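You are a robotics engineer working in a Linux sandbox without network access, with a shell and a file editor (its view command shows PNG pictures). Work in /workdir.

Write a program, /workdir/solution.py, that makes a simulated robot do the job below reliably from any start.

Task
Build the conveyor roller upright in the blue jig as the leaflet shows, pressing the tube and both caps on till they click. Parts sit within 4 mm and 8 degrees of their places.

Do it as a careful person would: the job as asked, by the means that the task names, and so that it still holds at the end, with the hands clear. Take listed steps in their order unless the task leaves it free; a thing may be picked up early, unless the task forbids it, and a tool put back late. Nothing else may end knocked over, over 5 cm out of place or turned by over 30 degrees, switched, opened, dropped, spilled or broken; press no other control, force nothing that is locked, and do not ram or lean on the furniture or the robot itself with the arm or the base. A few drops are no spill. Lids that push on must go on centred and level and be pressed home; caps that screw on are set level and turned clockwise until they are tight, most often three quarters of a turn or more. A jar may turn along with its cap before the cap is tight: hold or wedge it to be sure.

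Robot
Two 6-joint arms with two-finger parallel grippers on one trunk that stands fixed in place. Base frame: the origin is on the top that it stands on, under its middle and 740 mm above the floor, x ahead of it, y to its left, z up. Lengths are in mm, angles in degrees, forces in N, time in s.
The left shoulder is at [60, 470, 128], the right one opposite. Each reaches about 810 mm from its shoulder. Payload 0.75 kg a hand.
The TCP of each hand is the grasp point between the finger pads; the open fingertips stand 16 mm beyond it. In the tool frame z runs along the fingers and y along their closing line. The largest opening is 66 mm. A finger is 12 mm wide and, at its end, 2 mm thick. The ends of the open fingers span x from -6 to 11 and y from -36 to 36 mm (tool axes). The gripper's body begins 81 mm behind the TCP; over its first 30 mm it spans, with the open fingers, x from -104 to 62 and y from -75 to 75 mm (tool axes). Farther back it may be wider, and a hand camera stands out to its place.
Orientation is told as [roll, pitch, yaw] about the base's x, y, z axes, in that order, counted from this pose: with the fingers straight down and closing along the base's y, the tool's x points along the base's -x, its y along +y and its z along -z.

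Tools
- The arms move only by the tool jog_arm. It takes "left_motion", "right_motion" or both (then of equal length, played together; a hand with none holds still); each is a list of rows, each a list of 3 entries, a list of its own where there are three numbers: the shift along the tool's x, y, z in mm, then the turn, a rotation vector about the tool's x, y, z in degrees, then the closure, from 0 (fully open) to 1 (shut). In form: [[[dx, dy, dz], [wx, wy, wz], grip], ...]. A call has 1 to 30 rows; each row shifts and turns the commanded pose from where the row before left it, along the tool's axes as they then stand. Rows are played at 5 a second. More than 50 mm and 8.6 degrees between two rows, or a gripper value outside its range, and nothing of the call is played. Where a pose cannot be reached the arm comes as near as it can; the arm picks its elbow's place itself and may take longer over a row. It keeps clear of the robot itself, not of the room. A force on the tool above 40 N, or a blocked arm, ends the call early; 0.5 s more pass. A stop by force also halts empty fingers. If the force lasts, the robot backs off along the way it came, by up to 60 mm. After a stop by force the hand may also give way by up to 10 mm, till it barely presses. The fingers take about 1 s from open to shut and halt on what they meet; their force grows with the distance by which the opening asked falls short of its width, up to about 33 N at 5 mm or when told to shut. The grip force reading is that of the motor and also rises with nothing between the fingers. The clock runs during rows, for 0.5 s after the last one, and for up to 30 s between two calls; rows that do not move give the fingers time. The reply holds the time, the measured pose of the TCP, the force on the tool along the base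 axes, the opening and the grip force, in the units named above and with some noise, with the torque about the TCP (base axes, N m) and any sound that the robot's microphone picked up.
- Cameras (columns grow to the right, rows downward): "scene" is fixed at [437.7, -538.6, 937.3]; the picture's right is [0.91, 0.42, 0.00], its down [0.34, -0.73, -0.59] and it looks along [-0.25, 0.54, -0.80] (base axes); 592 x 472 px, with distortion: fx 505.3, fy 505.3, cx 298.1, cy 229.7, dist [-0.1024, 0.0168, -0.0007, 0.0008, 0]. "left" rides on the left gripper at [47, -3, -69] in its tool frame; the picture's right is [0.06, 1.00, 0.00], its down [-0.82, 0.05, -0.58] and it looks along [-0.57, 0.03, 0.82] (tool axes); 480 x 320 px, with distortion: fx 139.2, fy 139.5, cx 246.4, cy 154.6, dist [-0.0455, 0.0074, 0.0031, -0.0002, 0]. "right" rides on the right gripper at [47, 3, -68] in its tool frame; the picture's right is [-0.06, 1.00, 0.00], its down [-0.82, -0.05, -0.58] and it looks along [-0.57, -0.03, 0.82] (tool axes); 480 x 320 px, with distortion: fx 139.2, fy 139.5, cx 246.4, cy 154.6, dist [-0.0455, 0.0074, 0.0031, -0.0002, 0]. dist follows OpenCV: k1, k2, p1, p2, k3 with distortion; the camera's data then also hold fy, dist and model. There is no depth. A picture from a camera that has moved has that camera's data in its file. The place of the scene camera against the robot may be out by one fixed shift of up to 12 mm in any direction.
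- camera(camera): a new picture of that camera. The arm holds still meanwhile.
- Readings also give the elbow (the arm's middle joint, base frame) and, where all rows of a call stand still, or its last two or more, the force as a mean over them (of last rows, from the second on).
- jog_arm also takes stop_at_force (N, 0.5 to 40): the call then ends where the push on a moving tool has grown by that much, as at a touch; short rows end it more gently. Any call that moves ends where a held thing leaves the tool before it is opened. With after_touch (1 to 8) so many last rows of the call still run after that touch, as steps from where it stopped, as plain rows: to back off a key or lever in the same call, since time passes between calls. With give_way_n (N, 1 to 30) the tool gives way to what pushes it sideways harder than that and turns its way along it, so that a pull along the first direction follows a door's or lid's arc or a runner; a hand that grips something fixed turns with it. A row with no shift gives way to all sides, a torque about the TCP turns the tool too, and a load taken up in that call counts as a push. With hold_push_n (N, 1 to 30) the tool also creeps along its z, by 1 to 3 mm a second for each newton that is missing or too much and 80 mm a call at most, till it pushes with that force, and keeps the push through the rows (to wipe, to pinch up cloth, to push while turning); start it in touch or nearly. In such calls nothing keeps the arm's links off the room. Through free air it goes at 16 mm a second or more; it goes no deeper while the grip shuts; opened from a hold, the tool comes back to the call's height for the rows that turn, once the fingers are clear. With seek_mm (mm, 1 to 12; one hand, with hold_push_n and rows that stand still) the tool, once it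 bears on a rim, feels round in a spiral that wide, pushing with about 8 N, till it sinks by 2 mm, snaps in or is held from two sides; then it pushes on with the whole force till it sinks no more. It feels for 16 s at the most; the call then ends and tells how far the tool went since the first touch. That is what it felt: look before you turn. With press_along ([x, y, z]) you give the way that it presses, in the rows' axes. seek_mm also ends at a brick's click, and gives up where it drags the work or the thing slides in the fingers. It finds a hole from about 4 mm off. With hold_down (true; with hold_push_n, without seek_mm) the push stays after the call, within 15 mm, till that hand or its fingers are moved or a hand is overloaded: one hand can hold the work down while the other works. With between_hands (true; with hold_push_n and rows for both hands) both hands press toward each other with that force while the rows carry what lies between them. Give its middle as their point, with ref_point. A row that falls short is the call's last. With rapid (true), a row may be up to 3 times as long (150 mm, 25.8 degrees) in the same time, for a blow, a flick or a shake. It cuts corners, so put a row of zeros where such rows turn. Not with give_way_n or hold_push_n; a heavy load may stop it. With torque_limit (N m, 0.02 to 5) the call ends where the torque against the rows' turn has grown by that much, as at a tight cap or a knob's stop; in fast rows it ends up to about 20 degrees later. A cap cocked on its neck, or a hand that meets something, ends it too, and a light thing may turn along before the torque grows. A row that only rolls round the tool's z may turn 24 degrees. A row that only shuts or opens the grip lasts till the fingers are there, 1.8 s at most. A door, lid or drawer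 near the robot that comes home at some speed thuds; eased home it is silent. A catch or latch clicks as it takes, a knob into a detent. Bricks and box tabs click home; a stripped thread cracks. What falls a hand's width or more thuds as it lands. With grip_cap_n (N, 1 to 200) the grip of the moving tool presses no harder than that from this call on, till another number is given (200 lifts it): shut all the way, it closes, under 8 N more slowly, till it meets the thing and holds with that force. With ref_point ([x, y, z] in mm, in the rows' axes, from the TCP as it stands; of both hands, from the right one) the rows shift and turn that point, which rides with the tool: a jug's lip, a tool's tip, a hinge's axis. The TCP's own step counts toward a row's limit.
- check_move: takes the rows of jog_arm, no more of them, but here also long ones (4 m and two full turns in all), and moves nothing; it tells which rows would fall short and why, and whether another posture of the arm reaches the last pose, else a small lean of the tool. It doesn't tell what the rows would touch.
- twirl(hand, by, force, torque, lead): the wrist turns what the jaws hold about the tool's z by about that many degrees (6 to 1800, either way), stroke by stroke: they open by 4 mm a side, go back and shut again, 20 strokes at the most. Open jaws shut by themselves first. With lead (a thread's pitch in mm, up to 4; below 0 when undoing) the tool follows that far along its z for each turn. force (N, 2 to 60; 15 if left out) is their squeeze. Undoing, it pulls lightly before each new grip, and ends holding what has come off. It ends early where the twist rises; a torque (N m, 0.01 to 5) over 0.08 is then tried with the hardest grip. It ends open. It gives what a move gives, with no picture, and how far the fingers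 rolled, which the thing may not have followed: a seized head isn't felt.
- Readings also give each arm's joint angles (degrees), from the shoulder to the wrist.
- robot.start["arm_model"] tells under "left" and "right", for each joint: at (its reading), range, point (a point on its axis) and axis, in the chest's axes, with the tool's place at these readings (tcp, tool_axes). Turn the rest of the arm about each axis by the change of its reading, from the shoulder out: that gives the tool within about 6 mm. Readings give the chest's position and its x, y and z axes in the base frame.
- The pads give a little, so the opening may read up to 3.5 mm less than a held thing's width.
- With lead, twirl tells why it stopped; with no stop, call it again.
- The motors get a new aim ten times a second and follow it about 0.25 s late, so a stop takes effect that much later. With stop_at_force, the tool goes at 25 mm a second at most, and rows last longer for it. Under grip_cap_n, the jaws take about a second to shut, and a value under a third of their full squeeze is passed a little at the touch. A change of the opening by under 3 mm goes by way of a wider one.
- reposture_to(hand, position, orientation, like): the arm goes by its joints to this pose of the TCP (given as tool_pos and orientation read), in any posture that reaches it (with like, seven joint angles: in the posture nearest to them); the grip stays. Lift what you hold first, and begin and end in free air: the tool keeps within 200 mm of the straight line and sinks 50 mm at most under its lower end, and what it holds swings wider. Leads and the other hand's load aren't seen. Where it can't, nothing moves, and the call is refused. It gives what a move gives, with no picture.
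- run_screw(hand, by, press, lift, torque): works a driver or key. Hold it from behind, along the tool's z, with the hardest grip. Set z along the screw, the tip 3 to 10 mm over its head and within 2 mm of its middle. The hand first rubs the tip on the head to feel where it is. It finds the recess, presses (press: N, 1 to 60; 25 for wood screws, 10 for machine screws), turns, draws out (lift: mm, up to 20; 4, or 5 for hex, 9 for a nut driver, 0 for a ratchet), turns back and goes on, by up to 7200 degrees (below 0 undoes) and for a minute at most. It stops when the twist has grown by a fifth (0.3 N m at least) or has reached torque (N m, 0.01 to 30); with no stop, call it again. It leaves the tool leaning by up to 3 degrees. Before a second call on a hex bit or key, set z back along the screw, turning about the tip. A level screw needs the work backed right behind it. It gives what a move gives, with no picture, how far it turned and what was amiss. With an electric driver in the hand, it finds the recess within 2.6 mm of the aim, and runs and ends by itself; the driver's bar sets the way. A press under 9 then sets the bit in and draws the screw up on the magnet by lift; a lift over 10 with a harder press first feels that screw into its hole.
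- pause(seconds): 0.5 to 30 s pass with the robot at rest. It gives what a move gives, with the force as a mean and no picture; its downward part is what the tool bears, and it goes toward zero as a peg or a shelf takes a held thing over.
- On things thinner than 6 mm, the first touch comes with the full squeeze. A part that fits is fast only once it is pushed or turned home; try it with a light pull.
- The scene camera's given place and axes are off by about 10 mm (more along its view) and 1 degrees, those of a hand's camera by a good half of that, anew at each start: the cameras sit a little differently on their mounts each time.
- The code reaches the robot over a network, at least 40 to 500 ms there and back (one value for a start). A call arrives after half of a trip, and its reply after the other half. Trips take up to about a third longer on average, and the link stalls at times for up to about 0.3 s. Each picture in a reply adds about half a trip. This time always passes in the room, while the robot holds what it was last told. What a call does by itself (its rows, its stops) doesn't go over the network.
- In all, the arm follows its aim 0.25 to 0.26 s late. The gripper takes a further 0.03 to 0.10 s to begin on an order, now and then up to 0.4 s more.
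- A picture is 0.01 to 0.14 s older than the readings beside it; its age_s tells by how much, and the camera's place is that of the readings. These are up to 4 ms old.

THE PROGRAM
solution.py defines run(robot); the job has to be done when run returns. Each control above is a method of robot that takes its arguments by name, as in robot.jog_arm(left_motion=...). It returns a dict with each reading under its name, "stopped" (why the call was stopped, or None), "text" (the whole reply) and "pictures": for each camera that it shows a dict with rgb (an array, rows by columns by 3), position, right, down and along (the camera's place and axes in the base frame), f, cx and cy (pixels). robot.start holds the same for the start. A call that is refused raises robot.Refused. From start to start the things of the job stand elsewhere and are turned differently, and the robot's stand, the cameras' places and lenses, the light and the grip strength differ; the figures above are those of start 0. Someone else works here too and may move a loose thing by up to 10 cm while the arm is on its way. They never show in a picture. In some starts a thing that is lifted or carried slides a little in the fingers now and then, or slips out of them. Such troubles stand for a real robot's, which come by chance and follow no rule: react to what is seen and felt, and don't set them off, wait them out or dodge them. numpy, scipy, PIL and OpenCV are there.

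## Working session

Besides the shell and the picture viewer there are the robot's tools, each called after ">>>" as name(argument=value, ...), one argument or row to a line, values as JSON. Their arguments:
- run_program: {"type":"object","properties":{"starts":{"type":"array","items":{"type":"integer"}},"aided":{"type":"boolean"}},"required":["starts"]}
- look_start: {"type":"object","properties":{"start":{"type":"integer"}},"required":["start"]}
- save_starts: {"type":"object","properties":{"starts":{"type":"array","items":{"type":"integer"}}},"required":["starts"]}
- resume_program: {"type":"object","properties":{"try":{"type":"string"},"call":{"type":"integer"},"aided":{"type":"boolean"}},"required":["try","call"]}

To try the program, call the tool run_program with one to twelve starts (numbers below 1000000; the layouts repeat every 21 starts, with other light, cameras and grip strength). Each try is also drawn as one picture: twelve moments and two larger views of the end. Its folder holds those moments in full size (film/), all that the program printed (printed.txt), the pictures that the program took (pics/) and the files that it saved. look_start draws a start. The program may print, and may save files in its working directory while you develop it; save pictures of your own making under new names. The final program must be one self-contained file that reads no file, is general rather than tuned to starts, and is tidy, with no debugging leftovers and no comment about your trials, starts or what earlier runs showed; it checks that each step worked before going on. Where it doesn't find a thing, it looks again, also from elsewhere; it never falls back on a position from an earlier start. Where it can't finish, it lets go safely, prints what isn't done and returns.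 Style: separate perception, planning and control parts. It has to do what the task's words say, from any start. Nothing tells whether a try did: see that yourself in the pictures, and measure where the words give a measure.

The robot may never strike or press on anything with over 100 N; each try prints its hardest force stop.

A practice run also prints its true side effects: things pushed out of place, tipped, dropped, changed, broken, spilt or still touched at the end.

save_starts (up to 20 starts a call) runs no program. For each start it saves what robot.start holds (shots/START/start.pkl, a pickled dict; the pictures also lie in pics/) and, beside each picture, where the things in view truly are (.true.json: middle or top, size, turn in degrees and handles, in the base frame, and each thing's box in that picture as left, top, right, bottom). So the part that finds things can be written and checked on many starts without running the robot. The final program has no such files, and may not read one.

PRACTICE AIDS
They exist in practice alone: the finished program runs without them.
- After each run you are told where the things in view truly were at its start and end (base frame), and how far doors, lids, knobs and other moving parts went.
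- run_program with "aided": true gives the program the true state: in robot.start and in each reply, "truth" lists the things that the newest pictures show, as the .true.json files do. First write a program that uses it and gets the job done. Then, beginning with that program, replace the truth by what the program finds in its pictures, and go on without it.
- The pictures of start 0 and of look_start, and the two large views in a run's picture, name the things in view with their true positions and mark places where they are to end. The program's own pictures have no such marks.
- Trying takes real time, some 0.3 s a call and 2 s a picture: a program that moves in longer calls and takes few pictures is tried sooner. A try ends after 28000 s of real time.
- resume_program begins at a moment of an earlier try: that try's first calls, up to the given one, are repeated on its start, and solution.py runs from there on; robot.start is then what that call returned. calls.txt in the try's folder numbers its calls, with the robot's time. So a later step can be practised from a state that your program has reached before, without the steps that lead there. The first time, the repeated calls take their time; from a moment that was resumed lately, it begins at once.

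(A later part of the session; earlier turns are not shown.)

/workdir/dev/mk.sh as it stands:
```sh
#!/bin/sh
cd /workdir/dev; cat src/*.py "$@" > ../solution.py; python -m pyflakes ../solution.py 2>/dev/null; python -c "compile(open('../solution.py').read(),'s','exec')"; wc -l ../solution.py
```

```bash
cd /workdir/dev; cat src/40_plan.py; ./mk.sh dbg.py
```

```text
# ---------------------------------------------------------------------------------------------
# Planning: what stands where, how to grip, and which way to go
# ---------------------------------------------------------------------------------------------

MAST = [(vec(0, 0, 0), vec(0, 0, 20), 45), (vec(0, 0, 20), vec(-4, 0, 90), 36),
        (vec(0, 0, 80), vec(-105, 0, 400), 23), (vec(-105, 0, 400), vec(-150, 0, 720), 26)]
ARM_BASE = Shape([(110, 0, 16), (72, 16, 150)], DARK)
GRIPPER = np.array([(x, y, -97, 16) for x in (-88, -54, -20, 14, 46) for y in (-59, -30, 0, 30, 59)
                    if abs(y) < 40 or -30 < x < 30]
                   + [(46, 0, -78, 22), (-80, 0, -125, 34), (0, 0, -125, 45), (0, 0, -165, 40)], float)
FINGER = vec([4, 2, 11, 6], [2, 4, -1, 9], [1, 8, -16, 12], [0, 14, -33, 16], [-2, 20, -53, 21], [-2, 20, -72, 23])
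YAWS = np.arange(-165.0, 181, 15)
LEANS = np.arange(-40.0, 61, 5)
APPROACH = 24.0      # how far above its first gate a part is brought up


class Cell:
    """What is known about the things on the bench."""

    def __init__(self):
        self.jig = self.holder = self.leaflet = None
        self.loose = {}              # part: its pose, for the parts that lie about
        self.mounted = []            # the parts that are home in the jig

    def stack(self, jig=None):
        jig = jig or self.jig
        return [(JIG, jig)] + [(part.shape, jig.shifted(part.seat * UP)) for part in self.mounted]

    def surroundings(self, without=None):
        """All bodies (shape, pose) other than the stack and the part left out."""
        bodies = [(HOLDER, self.holder), (LEAFLET, self.leaflet)]
        bodies += [(part.shape, pose) for part, pose in self.loose.items() if part != without]
        return [body for body in bodies if body[1] is not None]


def rod_distance(points, a, b):
    share = np.clip((points - a) @ (b - a) / ((b - a) @ (b - a)), 0, 1)
    return np.linalg.norm(points - a - share[..., None] * (b - a), axis=-1)


def gap_to(points, bodies, rods=()):
    """How far the points are from the nearest of the bodies and rods (end, end, radius)."""
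    gaps = [shape.distance(pose.local(points)) for shape, pose in bodies]
    gaps += [rod_distance(points, a, b) - radius for a, b, radius in rods]
    return np.min(gaps, 0) if gaps else np.full(points.shape[:-1], np.inf)


def slant_of(axis, R):
    """The lean that a hand with axes R would need, for a part gripped with that axis to stand upright."""
    return np.degrees(np.arctan2(-R[..., 0] @ axis, -R[..., 2] @ axis))


def grip_height(part, slant):
    """Where on its axis a part is gripped, so that the fingertips end as far above its foot at any slant."""
    slant = np.radians(np.minimum(abs(slant), 60))
    return part.tips + 7 * np.cos(slant) + 5 * np.sin(slant)


def gripping(part, pose, yaw, lean):
    """The stance(s) in which the part is gripped when it has that pose."""
    yaw, lean = np.broadcast_arrays(yaw, lean)
    R = hand_axes(yaw, lean)
    place = pose.p + grip_height(part, slant_of(pose.axis, R))[..., None] * pose.axis - R @ PADS
    return np.concatenate([place, yaw[..., None], lean[..., None]], -1)


def raised(stance, by):
    return stance + np.multiply.outer(by, vec(0, 0, 1, 0, 0)).reshape(np.shape(by) + (1,) * (stance.ndim - 1) + (5,))


def wide_for(part):
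    """The opening with which the fingers go past the part."""
    return min(2 * part.shape.radius + 22, MAX_OPENING)


def hover_rise(part, pose):
    """How far above the grip the hand takes its first look."""
    return 75.0 + max(part.shape.height - part.tips - 16, 0) * (pose.axis[2] > 0.9)


def clear_rise(part, pose):
    """How far above the grip the fingertips are just clear of the part."""
    return 9.0 + (part.shape.height - part.tips if pose.axis[2] > 0.9 else max(part.shape.radius + 8, part.tips * -pose.axis[2]))


def yaw_for(pose, yaw):
    """The yaw nearest to the given one at which the fingers close across a part with that pose."""
    return yaw if abs(pose.axis[2]) > 0.95 else yaw + wrap(2 * (azimuth(pose.axis) - yaw)) / 2


def peep_shift(part, yaw, lean):
    """The level shift of the hand that lets its camera see past a held part to what lies under it."""
    if part.shape is SPINDLE:      # its shiny foot only shows well against the jig's plate
        far = np.interp(lean, (-20, 0, 30), (34, 28, 17))
    else:
        far = part.shape.radius + np.interp(lean, (-50, 0, 15, 30), (54, 14, 14, -10))
    return swivel(yaw, 0)[..., 0] * np.asarray(far)[..., None]


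def lowest_foot(part, slant):
    """How low the hand can take the part's foot: to its seat, or till the spindle nears the palm."""
    return np.maximum(part.seat, SPINDLE_TOP - 80 - grip_height(part, slant))


def repetition(stances, tried):
    """The cost of being like stances that didn't work before."""
    gaps = (stances - earlier for earlier in tried)
    return sum(4 * np.exp(-(np.linalg.norm(gap[..., :2], axis=-1) / 50) ** 2 - (wrap(gap[..., 3]) / 30) ** 2
                          - (gap[..., 4] / 15) ** 2) for gap in gaps)


class Planner:
    """Judges stances and ways for one arm.

    `skew` is how its hand truly stands against its readings; `rods` stand for the other arm;
    `slack` scales what is kept in reserve from the joints' limits and from things.
    """

    def __init__(self, kin, skew, rods, cell, slack=1.0):
        self.kin, self.skew, self.cell, self.slack = kin, skew, cell, slack
        self.rods = MAST + rods
        self.bases = [(ARM_BASE, Pose(kin.shoulder * vec(1, side, 0))) for side in (-1, 1)]

    def assess(self, stances, opening, bodies, straddled=(), load=None):
        """Joint angles and least clearance at the stances.

        The fingers may be close to the `straddled` bodies. `load` holds points of a held part, in the tool frame.
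        """
        tool = pose_of(stances)
        q = self.kin.joints(tool @ self.skew.inverse())
        elbow, wrist, _ = self.kin.links(q)
        forearm = wrist[..., None, :] + np.linspace(0, 1, 7)[:, None] * (elbow - wrist)[..., None, :]
        spheres = np.vstack([GRIPPER] + [(FINGER + vec(0, opening / 2, 0, 0)) * vec(1, side, 1, 1) for side in (-1, 1)]
                            + ([] if load is None else [np.c_[load, 0 * load[:, 0]]]))
        centres = tool.p[..., None, :] + spheres[:, :3] @ np.swapaxes(tool.R, -1, -2)
        gripper = centres[..., :len(GRIPPER), :]
        gaps = [gap_to(centres, list(bodies) + self.bases, self.rods) - spheres[:, 3],
                3 * (gap_to(gripper, straddled) - GRIPPER[:, 3]) + 4, gripper[..., 2] - GRIPPER[:, 3],
                gap_to(forearm, list(bodies) + list(straddled), self.rods) - 32]
        return q, np.concatenate(gaps, -1).min(-1)

    def strain(self, q, gap):
        """The cost of being near the joints' limits and near things."""
        margin = self.kin.margin(q)
        return (np.maximum(14 - margin, 0) / 4) ** 2 + (np.maximum(35 - gap, 0) / 7) ** 2

    def cost(self, stances, opening, bodies, straddled=()):
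        """The cost of going through the stances (first index), infinite where that can't be done."""
        q, gap = self.assess(stances, opening, bodies, straddled)
        _, _, _, yaw, lean = np.moveaxis(self.kin.polar(stances[0]), -1, 0)
        ease = (yaw / 70) ** 2 + (lean / np.where(lean > 0, 17, 10)) ** 2 + (yaw * lean / 1200) ** 2
        possible = ((self.kin.margin(q) > 4 * self.slack) & (gap > 6 * self.slack)).all(0) & (np.ptp(q, axis=0).max(-1) < 100)
        return np.where(possible, self.strain(q, gap).max(0) + ease, np.inf)

    def picks(self, part, pose, rising=True):
        """The stances in which the part could be gripped where it is, and their costs."""
        yaws = YAWS if abs(pose.axis[2]) > 0.95 else azimuth(pose.axis) + vec(0, 180)
        stances = gripping(part, pose, yaws[:, None], LEANS).reshape(-1, 5)
        own, stack = [(part.shape, pose)], self.cell.stack()
        bodies, straddled = (stack, own) if rising else ([], own + stack)
        rises = vec(0, 0.3, 1) * hover_rise(part, pose)
        return stances, self.cost(raised(stances, rises), wide_for(part), self.cell.surroundings(part) + bodies, straddled)

    def mounts(self, part, slants, tried=()):
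        """For each slant, the best yaw for putting the part on the stack, and its cost."""
        slants = np.asarray(slants, float)[:, None]
        above = gripping(part, self.cell.jig.shifted((part.entry + APPROACH) * UP), YAWS, slants)
        peeping, lowest, leaving = above.copy(), above.copy(), above.copy()
        peeping[..., :3] += peep_shift(part, YAWS, slants)
        lowest[..., 2] += lowest_foot(part, slants) - part.entry - APPROACH
        leaving[..., 2] = OVER_STACK
        costs = self.cost(np.stack([above, peeping, (above + lowest) / 2, lowest, leaving]), wide_for(part),
                          self.cell.surroundings(part), self.cell.stack()) + repetition(above, tried)
        return YAWS[costs.argmin(1)], np.where(abs(slants[:, 0]) < 80, costs.min(1), np.inf)

    def set_downs(self, part, place, slants, tilt):
        """For each slant, the best stance for setting the part down, upright or tilted, and its cost."""
        slants = np.asarray(slants, float)[:, None]
        leans = slants - np.sign(slants) * tilt
        R = hand_axes(YAWS, leans)
        height = grip_height(part, slants) if tilt == 0 else part.shape.radius + 0 * slants
        stances = np.concatenate([place + height[..., None] * UP - R @ PADS, np.stack(np.broadcast_arrays(YAWS, leans), -1)], -1)
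        costs = self.cost(raised(stances, vec(0, 25, 60)), wide_for(part), self.cell.surroundings(part) + self.cell.stack())
        return stances[np.arange(len(slants)), costs.argmin(1)], costs.min(1)

    def headroom(self, stance, opening, load=None):
        """How far the hand can go straight up from the stance."""
        rises = np.arange(0.0, 300, 5)
        bodies = [body for body in self.cell.surroundings() if body[0] is LEAFLET]
        q, gap = self.assess(raised(stance, rises), opening, bodies, load=load)
        margin = self.kin.margin(q)
        return rises[np.cumprod((margin > min(2, margin[0] - 1)) & (gap > min(10, gap[0] - 2))).sum() - 1]

    def route(self, start, goal, opening, bodies, load=None):
        """Legs (arrays of stances) from one stance to another that keep clear of things, or None."""
        ends = self.kin.polar(np.array([start, goal]))
        ways = []
        for height in (0, 130, 190, 250, 300, 340):
            for radius in (900, 500, 430, 360, 290):
                vias = ends.clip(max=vec(radius, 999, 999, 999, 999), min=vec(0, -999, height, -999, -999))
                ways += [[ends[0], *vias, ends[1]], [ends[0], *vias * vec(1, 1, 1, 0, 0) + vec(0, 0, 0, 0, 10), ends[1]]]
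        ways = np.unique(ways, axis=0)
        counts = (8, 22, 8)
        paths = self.kin.stance(np.concatenate(
            [np.linspace(ways[:, k], ways[:, k + 1], count, axis=1) for k, count in enumerate(counts)], 1))
        q, gap = self.assess(paths, opening, bodies, load=load)
        steps = np.diff(paths, axis=1)
        level = np.linalg.norm(steps[..., :2], axis=-1)
        length = np.hypot(level, steps[..., 2]) + 1.5 * abs(steps[..., 3:]).sum(-1)
        # Loose parts may have been moved since they were seen, so level travel is better done above them all.
        ceiling = max([0] + [shape.height for shape, _ in bodies if shape in (PULLEY, TUBE, BEARING_CAP)]) + 25
        under = 16 if load is None else max(load[:, 2].max(), 16)
        low = ramp(paths[:, 1:, 2] - under, ceiling, ceiling - 50)
        cost = (length * (1 + 1.5 * self.strain(q, gap)[:, 1:]) + 2 * level * low).sum(1)
        margin = self.kin.margin(q)
        safe = ((gap.min(1) > np.minimum(12, gap[:, [0, -1]].min(1) - 2))
                & (margin.min(1) > np.minimum(1, margin[:, [0, -1]].min(1) - 1))
                & (abs(np.diff(q, axis=1)).max((1, 2)) < 50))
        if not safe.any():
            return None
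        best = paths[np.where(safe, cost, np.inf).argmin()]
        return [leg for leg in np.split(best, np.cumsum(counts)[:-1]) if abs(leg[-1] - leg[0]).max() > 0.5]


def flipped(part, pose):
    return pose @ Pose(part.shape.height * UP, turn(vec(180, 0, 0)))


# A move takes a part, gripped as if it had `pose`, to the stack or else to `place` on the bench.
Move = namedtuple("Move", "cost side pose stance place tilt")


def cheapest_move(planner, side, part, pose, put_costs, tried, place=None, tilt=0):
    """The best grip for one arm, given the costs of putting the part down as a function of the slant."""
    best = Move(np.inf, side, pose, None, place, tilt)
    for held in (pose, flipped(part, pose)) if part.reversible and abs(pose.axis[2]) < 0.9 else (pose,):
        stances, costs = planner.picks(part, held)
        costs = costs + repetition(stances, tried)
        stances, costs = stances[np.isfinite(costs)], costs[np.isfinite(costs)]
        if len(costs):
            slants, which = np.unique(slant_of(held.axis, pose_of(stances).R).round(), return_inverse=True)
            costs = costs + put_costs(slants)[which]
            if costs.min() < best.cost:
                best = best._replace(cost=costs.min(), pose=held, stance=stances[costs.argmin()])
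    return best


def free_places(cell, part, pose, on_bench):
    """Some roomy places on the bench, well apart, for setting the part down."""
    places = level_grid(200, 360, 20) + vec(220, 0, 0)
    bases = [(ARM_BASE, Pose([60, side * 470, 0])) for side in (-1, 1)]
    room = np.minimum(*(gap_to(places + z * UP, cell.surroundings(part) + cell.stack() + bases, MAST) for z in (5, 100)))
    merit = np.minimum(room, 90) - 0.1 * np.linalg.norm(places - cell.jig.p, axis=1) - 0.1 * np.linalg.norm(places - pose.p, axis=1)
    merit[(room < part.shape.radius + 22) | ~on_bench(places)] = -np.inf
    while np.isfinite(merit.max()):
        place = places[merit.argmax()]
        merit[np.linalg.norm(places - place, axis=1) < 70] = -np.inf
        yield place


def next_move(planners, cell, part, on_bench, tried=()):
    """The next move for a loose part: straight to the stack if that goes well, else by way of the bench."""
    def to_stack(pose, tried=()):
        return min((cheapest_move(planner, side, part, pose, lambda slants: planner.mounts(part, slants)[1], tried)
                    for side, planner in planners.items()), key=lambda move: move.cost)

    pose = cell.loose[part]
    best = to_stack(pose, tried)
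    if best.cost > 10 and part.shape is not SPINDLE:
        tilt = 90 if pose.axis[2] < -0.7 else 0
        for place in islice(free_places(cell, part, pose, on_bench), 6):
            onward = 6 + to_stack(Pose(place)).cost
            for side, planner in planners.items() if onward < best.cost else ():
                move = cheapest_move(planner, side, part, pose,
                                     lambda slants: planner.set_downs(part, place, slants, tilt)[1] + onward, tried, place, tilt)
                best = min(best, move, key=lambda move: move.cost)
    return best if np.isfinite(best.cost) else None
2073 ../solution.py
```

>>> run_program(
  starts=[2,6,7,8,11,12],
  aided=true,
)

```text
start 2: the program ran to its end; ended at 444 s after 279 calls; force stops 0; side effects: none; picture: runs/021_start2/film.png
truly, at the start (base frame, mm): steel spindle middle [488.0, 375.0, 104.0], turned -135.0 degrees; black drive pulley middle [185.0, 75.0, 23.0], turned -127.0 degrees; roller tube middle [150.0, -49.0, 50.0], turned 97.0 degrees; yellow bearing cap middle [69.0, 237.0, 14.0], turned -40.0 degrees; red spindle cap middle [137.0, 185.0, 10.0], turned 6.0 degrees; leaflet middle [441.0, 64.0, 133.0], turned -148.0 degrees
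truly, at the end (base frame, mm): black drive pulley middle [237.0, 201.0, 65.0], turned -83.0 degrees; roller tube middle [237.0, 201.0, 124.0], turned 141.0 degrees; yellow bearing cap middle [237.0, 201.0, 174.0], turned -13.0 degrees; red spindle cap middle [238.0, 202.0, 201.0], turned 97.0 degrees
The roller is built.

start 6: the program ran to its end; ended at 359 s after 287 calls; force stops 0; side effects: none; picture: runs/021_start6/film.png
truly, at the start (base frame, mm): steel spindle middle [488.0, 375.0, 104.0], turned -135.0 degrees; black drive pulley middle [250.0, 319.0, 23.0], turned -23.0 degrees; roller tube middle [106.0, 121.0, 50.0], turned -108.0 degrees; yellow bearing cap middle [50.0, -103.0, 14.0], turned -10.0 degrees; red spindle cap middle [367.0, 216.0, 10.0], turned 69.0 degrees
truly, at the end (base frame, mm): black drive pulley middle [237.0, 202.0, 65.0], turned -31.0 degrees; roller tube middle [237.0, 202.0, 124.0], turned -77.0 degrees; yellow bearing cap middle [237.0, 202.0, 174.0], turned -56.0 degrees; red spindle cap middle [237.0, 202.0, 201.0], turned 44.0 degrees
The roller is built.

start 7: the program ran to its end; ended at 393 s after 296 calls; force stops 0; side effects: none; picture: runs/021_start7/film.png
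truly, at the start (base frame, mm): steel spindle middle [488.0, 445.0, 104.0], turned -135.0 degrees; black drive pulley middle [431.0, 349.0, 23.0], turned 53.0 degrees; roller tube middle [51.0, 106.0, 50.0], turned -136.0 degrees; yellow bearing cap middle [67.0, -59.0, 14.0], turned -142.0 degrees; red spindle cap middle [354.0, 220.0, 10.0], turned -132.0 degrees
truly, at the end (base frame, mm): black drive pulley middle [237.0, 272.0, 65.0], turned 22.0 degrees; roller tube middle [237.0, 272.0, 124.0], turned -107.0 degrees; yellow bearing cap middle [237.0, 272.0, 174.0], turned -57.0 degrees; red spindle cap middle [237.0, 272.0, 201.0], turned 172.0 degrees
Trying again: the camera doesn't show what was expected.
The roller is built.

start 8: the program ran to its end; ended at 398 s after 311 calls; force stops 0; side effects: none; picture: runs/021_start8/film.png
truly, at the start (base frame, mm): steel spindle middle [70.0, -310.0, 104.0], turned 90.0 degrees; black drive pulley middle [159.0, -162.0, 23.0], turned -141.0 degrees; roller tube middle [247.0, 108.0, 50.0], turned 150.0 degrees; yellow bearing cap middle [43.0, 154.0, 14.0], turned 66.0 degrees; red spindle cap middle [120.0, -248.0, 10.0], turned -102.0 degrees
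truly, at the end (base frame, mm): steel spindle middle [125.0, -10.0, 110.0], turned 106.0 degrees; black drive pulley middle [125.0, -10.0, 65.0], turned -141.0 degrees; roller tube middle [125.0, -10.0, 124.0], turned 135.0 degrees; yellow bearing cap middle [125.0, -10.0, 174.0], turned -173.0 degrees; red spindle cap middle [125.0, -10.0, 201.0], turned -71.0 degrees
The roller is built.

start 11: the program ran to its end; ended at 415 s after 307 calls; force stops 0; side effects: none; picture: runs/021_start11/film.png
truly, at the start (base frame, mm): steel spindle middle [70.0, -310.0, 104.0], turned 90.0 degrees; black drive pulley middle [80.0, -209.0, 23.0], turned -19.0 degrees; roller tube middle [233.0, 184.0, 50.0], turned 57.0 degrees; yellow bearing cap middle [45.0, 299.0, 14.0], turned -48.0 degrees; red spindle cap middle [116.0, 128.0, 10.0], turned 124.0 degrees
truly, at the end (base frame, mm): black drive pulley middle [125.0, -10.0, 65.0], turned -31.0 degrees; roller tube middle [125.0, -10.0, 124.0], turned 44.0 degrees; yellow bearing cap middle [125.0, -10.0, 174.0], turned 59.0 degrees; red spindle cap middle [125.0, -10.0, 201.0], turned 123.0 degrees
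Trying again: the camera doesn't show what was expected.
The roller is built.

start 12: the program ran to its end; ended at 584 s after 287 calls; force stops 0; side effects: none; picture: runs/021_start12/film.png
truly, at the start (base frame, mm): steel spindle middle [488.0, 445.0, 104.0], turned -135.0 degrees; black drive pulley middle [495.0, 346.0, 23.0], turned 3.0 degrees; roller tube middle [170.0, -54.0, 50.0], turned 39.0 degrees; yellow bearing cap middle [104.0, 212.0, 14.0], turned -79.0 degrees; red spindle cap middle [295.0, 171.0, 10.0], turned -143.0 degrees
truly, at the end (base frame, mm): steel spindle middle [237.0, 272.0, 110.0], turned -175.0 degrees; black drive pulley middle [409.0, 306.0, 23.0], turned 1.0 degrees; roller tube middle [170.0, -54.0, 50.0], turned 39.0 degrees; yellow bearing cap middle [104.0, 212.0, 14.0], turned -79.0 degrees; red spindle cap middle [295.0, 171.0, 10.0], turned -143.0 degrees; leaflet middle [514.0, 132.0, 133.0], turned -134.0 degrees
Trying again: the camera doesn't show what was expected.
Trying again: the pulley isn't where it was.
Trying again: the camera doesn't show what was expected.
Trying again: the pulley isn't where it was.
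Trying again: the pulley isn't where it was.
Trying again: the pulley isn't where it was.
Trying again: the pulley isn't where it was.
Trying again: the pulley isn't where it was.
Trying again: the pulley can't be reached.
Trying again: the pulley isn't where it was.
Trying again: the fingers can't get down to the pulley.
Trying again: the fingers can't get down to the pulley.
Trying again: the pulley isn't where it was.
Trying again: the pulley can't be reached.
Trying again: the pulley isn't where it was.
Trying again: the pulley can't be reached.
Trying again: the pulley can't be reached.
Giving up, as the pulley couldn't be mounted. Not mounted: pulley, tube, yellow cap, red cap.
```

```bash
cd /workdir/runs; for s in 2 6 7 8 11; do echo "#### $s"; grep -E '^(==|PRINT|   !!| - (enter|feel))' 021_start$s/debug.txt | cut -c1-170; done
```

```text
#### 2
== fetch spindle left real 82 truth ([488.0, 375.0, 104.0], 0)
== deliver spindle left real 138 truth ([488.0, 375.0, 200.0], 1)
 - enter ([251.0, 175.0, 158.0], 2)
== inspect spindle left real 208 truth ([237.0, 202.0, 110.0], 0)
== fetch pulley left real 211 truth ([185.0, 75.0, 23.0], 0)
== deliver pulley left real 249 truth ([185.0, 75.0, 70.0], 0)
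 - enter ([258.0, 168.0, 245.0], 2)
== inspect pulley left real 320 truth ([237.0, 202.0, 65.0], 0)
== fetch tube left real 322 truth ([150.0, -49.0, 50.0], 0)
== deliver tube left real 353 truth ([150.0, -48.0, 93.0], 0)
 - enter ([258.0, 168.0, 270.0], 1)
 - enter ([237.0, 202.0, 238.0], 1)
   !! jog_arm call 179 t 284.3 stopped None heard snap
== inspect tube left real 434 truth ([237.0, 202.0, 124.0], 0)
== fetch yellow cap left real 436 truth ([69.0, 237.0, 14.0], 0)
== deliver yellow cap left real 461 truth ([70.0, 237.0, 60.0], 0)
 - enter ([258.0, 168.0, 237.0], 2)
 - enter ([237.0, 201.0, 205.0], 2)
   !! jog_arm call 230 t 361.9 stopped None heard snap
== inspect yellow cap left real 536 truth ([237.0, 201.0, 174.0], 0)
== fetch red cap left real 539 truth ([137.0, 185.0, 10.0], 0)
== deliver red cap left real 564 truth ([137.0, 185.0, 55.0], 1)
 - enter ([252.0, 176.0, 238.0], 3)
   !! jog_arm call 272 t 429.6 stopped None heard snap
== inspect red cap left real 623 truth ([238.0, 202.0, 201.0], 0)
PRINT The roller is built.
#### 6
== fetch spindle left real 80 truth ([488.0, 375.0, 104.0], 0)
== deliver spindle left real 129 truth ([489.0, 375.0, 196.0], 0)
 - enter ([251.0, 174.0, 157.0], 3)
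 - enter ([250.0, 178.0, 154.0], 5)
== inspect spindle left real 204 truth ([237.0, 202.0, 110.0], 0)
== fetch pulley left real 207 truth ([250.0, 319.0, 23.0], 0)
== deliver pulley left real 236 truth ([252.0, 319.0, 68.0], 1)
 - enter ([257.0, 168.0, 243.0], 2)
== inspect pulley left real 295 truth ([237.0, 202.0, 65.0], 0)
== fetch tube left real 298 truth ([106.0, 121.0, 50.0], 0)
== deliver tube left real 327 truth ([108.0, 120.0, 94.0], 0)
 - enter ([259.0, 167.0, 270.0], 1)
 - enter ([239.0, 202.0, 235.0], 1)
   !! jog_arm call 184 t 229.8 stopped None heard snap
== inspect tube left real 397 truth ([237.0, 202.0, 124.0], 0)
== fetch yellow cap left real 399 truth ([50.0, -103.0, 14.0], 0)
== deliver yellow cap left real 431 truth ([49.0, -104.0, 59.0], 0)
 - enter ([257.0, 170.0, 236.0], 4)
 - enter ([239.0, 204.0, 203.0], 3)
   !! jog_arm call 233 t 291.7 stopped None heard snap
== inspect yellow cap left real 487 truth ([237.0, 202.0, 174.0], 0)
== fetch red cap left real 489 truth ([367.0, 216.0, 10.0], 0)
== deliver red cap left real 514 truth ([369.0, 217.0, 57.0], 1)
 - enter ([250.0, 181.0, 240.0], 4)
   !! jog_arm call 280 t 346.5 stopped None heard snap
== inspect red cap left real 554 truth ([237.0, 202.0, 201.0], 0)
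PRINT The roller is built.
#### 7
== fetch spindle left real 79 truth ([488.0, 445.0, 104.0], 0)
== deliver spindle left real 125 truth ([488.0, 445.0, 198.0], 0)
 - enter ([256.0, 250.0, 158.0], 2)
== inspect spindle left real 180 truth ([237.0, 272.0, 110.0], 0)
== fetch pulley left real 181 truth ([431.0, 349.0, 23.0], 0)
== deliver pulley left real 216 truth ([431.0, 350.0, 67.0], 0)
 - enter ([265.0, 245.0, 248.0], 2)
== inspect pulley left real 277 truth ([237.0, 272.0, 65.0], 0)
== fetch tube left real 279 truth ([51.0, 106.0, 50.0], 0)
== deliver tube left real 313 truth ([52.0, 109.0, 94.0], 1)
 - enter ([264.0, 243.0, 270.0], 1)
 - enter ([236.0, 272.0, 237.0], 1)
   !! jog_arm call 179 t 233.7 stopped None heard snap
== inspect tube left real 381 truth ([237.0, 272.0, 124.0], 0)
== fetch yellow cap left real 384 truth ([67.0, -59.0, 14.0], 0)
PRINT Trying again: the camera doesn't show what was expected.
== fetch yellow cap left real 404 truth ([22.0, -109.0, 14.0], 0)
== fetch yellow cap left real 415 truth ([22.0, -109.0, 14.0], 0)
== deliver yellow cap left real 442 truth ([24.0, -108.0, 55.0], 1)
 - enter ([266.0, 243.0, 234.0], 3)
 - enter ([236.0, 271.0, 205.0], 0)
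   !! jog_arm call 244 t 322.4 stopped None heard snap
== inspect yellow cap left real 502 truth ([237.0, 272.0, 174.0], 0)
== fetch red cap left real 504 truth ([354.0, 220.0, 10.0], 0)
== deliver red cap left real 528 truth ([355.0, 220.0, 53.0], 0)
 - enter ([256.0, 253.0, 241.0], 4)
   !! jog_arm call 289 t 380.5 stopped None heard snap
== inspect red cap left real 578 truth ([237.0, 272.0, 201.0], 0)
PRINT The roller is built.
#### 8
== fetch spindle left real 56 truth ([70.0, -310.0, 104.0], 0)
== deliver spindle right real 100 truth ([70.0, -309.0, 198.0], 0)
 - enter ([116.0, 15.0, 148.0], 3)
 - enter ([114.0, 13.0, 155.0], 3)
== inspect spindle right real 177 truth ([125.0, -10.0, 110.0], 0)
== fetch pulley right real 179 truth ([159.0, -162.0, 23.0], 0)
== deliver pulley right real 205 truth ([156.0, -160.0, 69.0], 0)
 - enter ([132.0, 21.0, 250.0], 1)
== inspect pulley right real 270 truth ([125.0, -10.0, 65.0], 0)
== fetch tube right real 272 truth ([247.0, 108.0, 50.0], 0)
== deliver tube left real 307 truth ([248.0, 108.0, 94.0], 0)
 - enter ([129.0, -36.0, 268.0], 1)
 - enter ([123.0, -10.0, 243.0], 1)
   !! jog_arm call 194 t 247.1 stopped None heard snap
== inspect tube left real 384 truth ([125.0, -10.0, 124.0], 0)
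== fetch yellow cap left real 386 truth ([43.0, 154.0, 14.0], 0)
== deliver yellow cap left real 408 truth ([43.0, 153.0, 60.0], 0)
 - enter ([163.0, 0.0, 238.0], 2)
 - enter ([126.0, -9.0, 206.0], 2)
   !! jog_arm call 250 t 312.2 stopped None heard snap
== inspect yellow cap left real 475 truth ([125.0, -9.0, 174.0], 0)
== fetch red cap left real 477 truth ([120.0, -248.0, 10.0], 0)
== deliver red cap right real 503 truth ([120.0, -247.0, 56.0], 1)
 - enter ([131.0, 14.0, 240.0], 4)
   !! jog_arm call 304 t 383.0 stopped None heard snap
== inspect red cap right real 567 truth ([125.0, -10.0, 201.0], 0)
PRINT The roller is built.
#### 11
== fetch spindle left real 67 truth ([70.0, -310.0, 104.0], 0)
== deliver spindle right real 111 truth ([68.0, -309.0, 196.0], 0)
 - enter ([125.0, 20.0, 153.0], 2)
== inspect spindle right real 173 truth ([125.0, -10.0, 110.0], 0)
== fetch pulley right real 175 truth ([80.0, -209.0, 23.0], 0)
== deliver pulley right real 201 truth ([81.0, -210.0, 68.0], 0)
 - enter ([135.0, 30.0, 246.0], 1)
== inspect pulley right real 261 truth ([125.0, -10.0, 65.0], 0)
== fetch tube right real 262 truth ([233.0, 184.0, 50.0], 0)
== deliver tube left real 296 truth ([232.0, 185.0, 96.0], 0)
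 - enter ([133.0, -42.0, 276.0], 1)
 - enter ([125.0, -10.0, 236.0], 1)
   !! jog_arm call 173 t 242.6 stopped None heard snap
== inspect tube left real 364 truth ([125.0, -10.0, 124.0], 0)
== fetch yellow cap left real 366 truth ([45.0, 299.0, 14.0], 0)
== deliver yellow cap left real 390 truth ([47.0, 299.0, 59.0], 0)
 - enter ([162.0, -2.0, 231.0], 1)
 - enter ([124.0, -10.0, 206.0], 0)
   !! jog_arm call 232 t 312.3 stopped None heard snap
== inspect yellow cap left real 469 truth ([125.0, -10.0, 174.0], 0)
== fetch red cap left real 471 truth ([116.0, 128.0, 10.0], 0)
PRINT Trying again: the camera doesn't show what was expected.
== fetch red cap left real 487 truth ([59.0, 101.0, 10.0], 0)
== fetch red cap left real 494 truth ([59.0, 101.0, 10.0], 0)
== deliver red cap left real 517 truth ([58.0, 101.0, 55.0], 0)
 - enter ([124.0, -30.0, 238.0], 5)
   !! jog_arm call 299 t 400.0 stopped None heard snap
== inspect red cap left real 577 truth ([125.0, -10.0, 201.0], 0)
PRINT The roller is built.
```

```bash
cd /workdir/runs; grep -v '^      ' 021_start12/debug.txt | cut -c1-260 | head -90
```

```text
   grip 66.0 -> 66.0 0.0
   grip 66.0 -> 66.0 0.0
mount [ 42.4  -0.2 -68.5] [-0.2  0.5 -0.4] [0.9]
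mount [ 52.3   0.2 -69.9] [ 0.1 -0.2  0.4] [1.]
survey jig [234.2 276.4   0. ] leaflet (array([515., 140.,   0.]), -136) skews [array([-4. ,  1.9,  0.9]), array([ 1.7, -2.5,  1.4])]
    pulley [495.2 352.2   0. ] ([495.0, 346.0, 23.0], 0)
    tube [168.4 -52.7   0. ] ([170.0, -54.0, 50.0], 0)
    yellow cap [ 99.9 214.8   0. ] ([104.0, 212.0, 14.0], 0)
    red cap [292.4 174.3   0. ] ([295.0, 171.0, 10.0], 0)
    spindle [482.5 451.8   6. ] ([488.0, 445.0, 104.0], 0)
== fetch spindle left real 79 truth ([488.0, 445.0, 104.0], 0)
  plan ('left', 0.0, array([485.5, 451.8, 156. ,   0. ,   0. ]), None, 0) pose [482.5 451.8   6. ] [0. 0. 1.]
   grip 34 -> 34.0 0.1
  pic8 target True d [ 6.  -3.   1.2] yaw -3.5 dskew [-0.6  0.3 -0.1] own [0.3 0.6 0. ] sup [48 81] [77 77] skew [-4.6  2.2  0.8] base [484.4 447.4   1.2]
  pic8 target True d [ 8.  -5.1  0.4] yaw -4.1 dskew [ 0.3 -0.7 -0. ] own [0.1 0.5 0. ] sup [56 80] [78 77] skew [-4.6  2.2  0.8] base [484.4 447.4   1.2]
 - grasp None
  pic9 target True d [ 1.5 -1.8  0. ] yaw -0.2 dskew [ 0.  -0.2  0. ] own [-0.2 -0.1 -0. ] sup [53 82] [77 78] skew [-4.6  2.   0.9] base [485.9 445.5   1.2]
  pic9 target True d [ 2.  -2.1 -0.6] yaw -0.4 dskew [ 0.8 -1.   0. ] own [-0.1 -0.1 -0. ] sup [66 80] [77 78] skew [-4.6  2.   0.9] base [485.9 445.5   1.2]
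  pic10 target True d [-0.2 -0.3  0.3] yaw 0.3 dskew [ 0.7 -0.7  0. ] own [-0.   0.1 -0. ] sup [57 80] [78 83] skew [-3.8  1.4  0.9] base [485.7 445.3   1.5]
   grip 0 -> 11.1 30.5
  pic11 load True (array([-0.7,  0. , -0.5,  0.5, -1.6,  0. ]), 81, 91) (array([-1. , -0.1, -1.8,  0.4, -1.8,  0. ]), 62, 90) [36, 18, 9, 4, 11] H [  1.4   0.6 148.7] slant -0.6 truth ([489.0, 447.0, 195.0], 0)
== deliver spindle left real 125 truth ([489.0, 447.0, 195.0], 0)
  pic12 load True (array([-0.7,  0. ,  0.8,  0.2,  0.3,  0. ]), 81, 91) (array([-0.2,  0. , -1.6,  0.2, -0.3,  0. ]), 53, 90) [37, 11, 18, 18, 13, 4] H [  1.3   0.2 149.5] slant -0.4 truth ([260.0, 260.0, 165.0], 1)
  pic12 target True d [-2.2 -5.  -2. ] yaw 5.9 dskew [-1.3  0.3  0.2] own [] sup [72] [137] skew [-5.2  1.9  1.1] base [232.  271.4  -2. ]
 - peep ([260.0, 260.0, 165.0], 1)
  pic13 load True (array([-0.,  0.,  0., -0.,  0., -0.]), 86, 91) (array([ 0.1,  0. , -1.4, -0.1, -0.6, -0. ]), 59, 89) [43, 17, 18, 12, 15] H [  1.3   0.3 149.6] slant -0.3 truth ([257.0, 255.0, 155.0], 1)
  pic13 target True d [-0.2  0.   0.3] yaw -0.1 dskew [-0.  -0.   0.1] own [] sup [72] [137] skew [-5.2  1.9  1.2] base [231.8 271.4  -1.7]
 - enter ([257.0, 255.0, 155.0], 1)
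  pic14 target True d [-0.1 -0.   0.4] yaw -0.0 dskew [0.1 0.2 0.1] own [] sup [82] [141] skew [-5.1  2.1  1.3] base [231.7 271.4  -1.3]
 - push_home ([238.0, 275.0, 121.0], 2)
 - let_go ([238.0, 274.0, 110.0], 2)
   grip 34 -> 34.2 0.1
== inspect spindle left real 172 truth ([237.0, 272.0, 110.0], 0)
  pic15 target True d [-0.1  0.2  0. ] yaw 0.0 dskew [ 0.1 -0.1  0. ] own [ 0.9 -0.4  0.3] sup [78 83] [140  79] skew [-5.   2.   1.3] base [231.6 271.6  -1.3]
== fetch pulley left real 174 truth ([495.0, 346.0, 23.0], 0)
  plan ('left', 0.3, array([498.1, 351.4,  50. , -15. ,   0. ]), None, 0) pose [495.2 352.2   0. ] [0. 0. 1.]
   grip 66.0 -> 66.0 0.1
  pic16 target True d [-1.7 -2.2  1. ] yaw -0.0 dskew [-0.1  0.6  0. ] own [] sup [78] [180] skew [-4.1  2.5  0.9] base [493.3 345.3   1. ]
 - grasp None
  pic17 target False d [0.5 0.2 0.2] yaw 0.0 dskew [-0.1 -0.  -0. ] own [] sup [1] [186] skew [-4.1  2.5  0.9] base [493.3 345.3   1. ]
  pic17 target False d [  1.5 -13.9   4.9] yaw 0.0 dskew [-1.1  0.4 -0. ] own [] sup [7] [184] skew [-4.1  2.5  0.9] base [493.3 345.3   1. ]
PRINT Trying again: the camera doesn't show what was expected.
   grip 66.0 -> 66.0 0.0
== fetch pulley left real 200 truth ([409.0, 306.0, 23.0], 0)
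  plan ('left', 1.2, array([495.5, 347.4,  51. ,  45. ,   0. ]), None, 0) pose [493.3 345.3   1. ] [-0. -0.  1.]
   grip 66.0 -> 66.0 0.0
  pic18 target False d [-2.4 22.5  2.5] yaw -0.0 dskew [ 1.1  0.8 -0. ] own [] sup [6] [200] skew [-4.1  2.   0.9] base [493.3 345.3   1. ]
  pic18 target False d [-4.7 38.3  4.4] yaw 0.0 dskew [ 3.3  2.5 -0. ] own [] sup [17] [193] skew [-4.1  2.   0.9] base [493.3 345.3   1. ]
PRINT Trying again: the pulley isn't where it was.
   grip 66.0 -> 66.0 0.0
== search pulley left real 217 truth ([409.0, 306.0, 23.0], 0)
== fetch pulley left real 219 truth ([409.0, 306.0, 23.0], 0)
  plan ('left', 69.7, array([380.7, 297.5,  34.1, 360. ,  35. ]), array([360., 360.,   0.]), 0) pose [425.5 297.5  25. ] [-1.  0.  0.]
   grip 66.0 -> 66.0 0.1
  pic20 target True d [-1.6  0.5 -7.9] yaw 0.0 dskew [-0.3  1.   0.1] own [] sup [48] [154] skew [-4.3  3.   1. ] base [388.4 309.3  38.1]
  pic20 target True d [-1.5  0.3  0.6] yaw 0.0 dskew [-0.  -0.4  0. ] own [] sup [43] [155] skew [-4.3  3.   1. ] base [388.4 309.3  38.1]
 - grasp None
  pic21 target False d [ 1.8  2.4 -1. ] yaw -0.0 dskew [-0.4 -0.2  0.1] own [] sup [37] [160] skew [-4.3  3.   1. ] base [388.4 309.3  38.1]
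  pic21 target False d [9.9 1.7 0.8] yaw 0.0 dskew [1.1 2.6 0. ] own [] sup [42] [163] skew [-4.3  3.   1. ] base [388.4 309.3  38.1]
PRINT Trying again: the camera doesn't show what was expected.
   grip 66.0 -> 66.0 0.0
== fetch pulley left real 243 truth ([409.0, 306.0, 23.0], 0)
  plan ('left', 45.9, array([395.8, 311.2,   1.9,  15. , -35. ]), array([400., 300.,   0.]), 90) pose [388.4 309.3  38.1] [ 0. -0. -1.]
   grip 66.0 -> 66.0 0.0
  pic22 target False d [-1.6  2.9 -0.7] yaw 4.8 dskew [0.2 0.  0.3] own [] sup [33] [151] skew [-4.1  2.   0.9] base [425.  318.8  25. ]
  pic22 target False d [1.7 1.1 0.3] yaw 16.0 dskew [-0.5  0.9  0.3] own [] sup [35] [151] skew [-4.1  2.   0.9] base [425.  318.8  25. ]
PRINT Trying again: the pulley isn't where it was.
   grip 66.0 -> 66.0 0.1
== search pulley left real 265 truth ([409.0, 306.0, 23.0], 0)
== fetch pulley left real 267 truth ([409.0, 306.0, 23.0], 0)
  plan ('left', 84.3, array([377. , 304.8,  34.4,  15. ,  25. ]), None, 0) pose [418.5 316.   25. ] [-1.  -0.3  0. ]
   grip 66.0 -> 66.0 0.0
  pic24 target False d [-0.6 -2.4 -3.3] yaw 6.2 dskew [-0.4 -0.3  0.2] own [] sup [36] [191] skew [-4.1  2.   0.9] base [383.5 329.9  25. ]
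  pic24 target False d [ 3.3  0.5 -0.7] yaw 3.7 dskew [-0.3  0.8  0.1] own [] sup [40] [192] skew [-4.1  2.   0.9] base [383.5 329.9  25. ]
PRINT Trying again: the pulley isn't where it was.
   grip 66.0 -> 66.0 0.1
== search pulley left real 289 truth ([409.0, 306.0, 23.0], 0)
== fetch pulley left real 292 truth ([409.0, 306.0, 23.0], 0)
  plan ('left', 27.0, array([404.7, 300. ,  32.4,   0. , -20. ]), None, 0) pose [357. 300.  25.] [1. 0. 0.]
   grip 66.0 -> 66.0 0.0
  pic26 target False d [ 1.7  1.  -0.3] yaw -0.3 dskew [0.3 0.  0. ] own [] sup [38] [191] skew [-4.1  2.   0.9] base [382.6 316.5  25. ]
  pic26 target False d [ 1.2 -0.2 -2.8] yaw 2.6 dskew [ 0.1 -0.3  0.1] own [] sup [30] [152] skew [-4.1  2.   0.9] base [382.6 316.5  25. ]
PRINT Trying again: the pulley isn't where it was.
   grip 66.0 -> 66.0 0.1
== search pulley left real 311 truth ([409.0, 306.0, 23.0], 0)
== fetch pulley left real 342 truth ([409.0, 306.0, 23.0], 0)
  plan ('left', 87.4, array([420.8, 292.7,  34.1, 120. ,  35. ]), array([300., 360.,   0.]), 0) pose [398.4 331.5  25. ] [ 0.5 -0.9  0. ]
   grip 66.0 -> 66.0 0.1
  pic32 target False d [-5.2  1.4  1.8] yaw -1.5 dskew [ 0.5  0.7 -0.3] own [] sup [30] [186] skew [-4.1  2.   0.9] base [431.8 290.   25. ]
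  pic32 target False d [-4.9  0.   3.9] yaw -6.5 dskew [ 0.4  0.5 -0.2] own [] sup [26] [185] skew [-4.1  2.   0.9] base [431.8 290.   25. ]
```

```bash
cd /workdir/dev; cat off.py rp.py mont.py ed.py; ls ../runs/021_start12/pics | head -50; cat t19.py
```

```text
import glob,pickle,json,sys,time
for f in sorted(glob.glob('/workdir/dev/src/[1-4]*.py')): exec(compile(open(f).read(),f,'exec'))
from PIL import Image, ImageDraw
from mont import mont
np.set_printoptions(precision=2, suppress=True, linewidth=200)
def readpose(r,side): return Pose(r[side+'_tool_pos'],Rotation.from_euler('xyz',r[side+'_orientation'],degrees=True).as_matrix()@FINGERS_DOWN)
def overlay(fit,i=0,box=None,z=3,size=110):
    tr=[t for t in fit.traces() if t[0]==i]; view=fit.scene(fit.x)[i][0]
    if box is None:
        P=tr[0][5]; c=(P.max(0)+P.min(0))/2 if len(P) else view.middle; box=np.r_[c-size/2,c+size/2].round().astype(int)
    im=Image.fromarray((255*(view.rgb/255.)**.7).astype(np.uint8)).crop(tuple(box)); im=im.resize((int(im.width*z),int(im.height*z)),Image.BICUBIC); d=ImageDraw.Draw(im)
    for t in tr:
        for u,v in (t[5]+.5-box[:2])*z: d.ellipse([u-.6,v-.6,u+.6,v+.6],fill=[(255,0,255),(0,255,255),(255,255,0),(255,128,0)][t[1]%4])
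    return np.array(im)
# replay helpers for logged target updates
from off import *
import off
G=vars(off)
def states(run):
    log=pickle.load(open(f'/workdir/runs/{run}/log.pkl','rb')); pics={e[1]:e for e in log if e[0]=='pic'}
    for e in log:
        if e[0]=='target':
            _,n,cam,r=pics[e[1]]; yield n,pickle.loads(e[2]),r['pictures'][cam],r
def build(st,pic):
    eye=Eye.__new__(Eye); eye.nominal=Pose(*st['nominal']); eye.mount=Pose(*st['mount']); eye.skew=Pose(R=st['skew']); eye.skews=[]
    t=Target.__new__(Target); t.eye=eye; t.bodies=[(G[n],Pose(p,R)) for n,p,R in st['bodies']]; t.covariance=st['cov']; t.last=st['last'] and Pose(*st['last'])
    load=st['load'] and Load(next(p for p in PARTS if p.name==st['load'][0]),Pose(*st['load'][1:]))
    return t,eye.view(pic,st['opening']),load,st['key'] and G[st['key']]
FITS=[]
_s=Fit.solve
def solve(self,*a,**k):
    r=_s(self,*a,**k); FITS.append(r); return r
Fit.solve=solve
def keypoint(t,view,key):
    shape=key or t.bodies[-1][0]
    return (view.reading@t.eye.skew).local(t.top_of(shape))
def draw(fit,box=(140,0,350,230),z=3):
    view=fit.scene(fit.x)[0][0]; tr=[t for t in fit.traces(range(fit.fitted)) if t.picture==0]
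    im=Image.fromarray((255*(view.rgb/255.)**.7).astype(np.uint8)).crop(box); im=im.resize((int(im.width*z),int(im.height*z)),Image.BICUBIC); d=ImageDraw.Draw(im)
    for t in tr:
        for u,v in (t.pixels+.5-box[:2])*z: d.ellipse([u-.6,v-.6,u+.6,v+.6],fill=[(255,0,255),(0,255,255),(255,255,0),(255,128,0),(255,0,0),(0,255,0)][t.body%6])
    return np.array(im)
import sys,glob,os
from PIL import Image, ImageDraw
def mont(files,out,cols=4,scale=1.0,crop=None):
    ims=[]
    for f in files:
        im=Image.open(f).convert('RGB') if isinstance(f,str) else Image.fromarray(f)
        if crop: im=im.crop(crop)
        if scale!=1: im=im.resize((int(im.width*scale),int(im.height*scale)),Image.BICUBIC)
        if isinstance(f,str): ImageDraw.Draw(im).text((3,3),os.path.basename(f),fill=(255,255,0))
        ims.append(im)
    w=max(i.width for i in ims);h=max(i.height for i in ims)
    W=Image.new('RGB',(w*min(cols,len(ims)),h*((len(ims)+cols-1)//cols)))
    for j,im in enumerate(ims): W.paste(im,((j%cols)*w,(j//cols)*h))
    W.save(out)
if __name__=='__main__':
    mont(sys.argv[4:],sys.argv[1],int(sys.argv[2]),float(sys.argv[3]))
def sub(f,a,b):
    f='/workdir/dev/'+f; s=open(f).read(); assert s.count(a)==1,(f,a,s.count(a)); open(f,'w').write(s.replace(a,b))
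def between(f,a,b,new):
    f='/workdir/dev/'+f; s=open(f).read(); assert s.count(a)==1,(f,a,s.count(a)); i=s.index(a); j=s.index(b,i) if b else len(s); open(f,'w').write(s[:i]+new+s[j:])
000_left.json
000_left.png
000_right.json
000_right.png
000_scene.json
000_scene.png
004_left.json
004_left.png
007_left.json
007_left.png
009_left.json
009_left.png
013_right.json
013_right.png
016_right.json
016_right.png
018_right.json
018_right.png
021_scene.json
021_scene.png
025_left.json
025_left.png
027_left.json
027_left.png
039_left.json
039_left.png
052_left.json
052_left.png
057_left.json
057_left.png
059_left.json
059_left.png
062_left.json
062_left.png
083_left.json
083_left.png
089_left.json
089_left.png
091_left.json
091_left.png
100_left.json
100_left.png
104_left.json
104_left.png
110_left.json
110_left.png
112_left.json
112_left.png
121_left.json
121_left.png
from rp import *
def loads(run):
    log=pickle.load(open(f'/workdir/runs/{run}/log.pkl','rb')); pics={e[1]:e for e in log if e[0]=='pic'}
    for e in log:
        if e[0]=='load':
            _,n,cam,r=pics[e[1]]; name,p,R,mp,mR,op=e[2]
            view=View(r['pictures'][cam]); view.eye=Eye.__new__(Eye); view.eye.mount=Pose(mp,mR); view.fingers=Fingers(op)
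            yield n,Load(next(q for q in PARTS if q.name==name),Pose(p,R)),view,r
if __name__=='__main__':
  for run in sys.argv[1:]:
    k=0
    for n,load,view,r in loads(run):
        if load.part.name not in('spindle','tube'): continue
        k+=1
        if k>7: continue
        FITS.clear(); p=load.pose.p; t=time.time(); ok=load.update(view)
        print(run,n,load.part.name,ok,p,'->',load.pose.p,[round(float(f.merit)) for f in FITS],'%.1fs'%(time.time()-t))
```

```bash
cd /workdir/dev; P=../runs/021_start12/pics; python mont.py /tmp/m.png 3 1.3 $P/100_left.png $P/104_left.png $P/110_left.png $P/112_left.png $P/121_left.png $P/007_left.png
```

```text
(no output)
```

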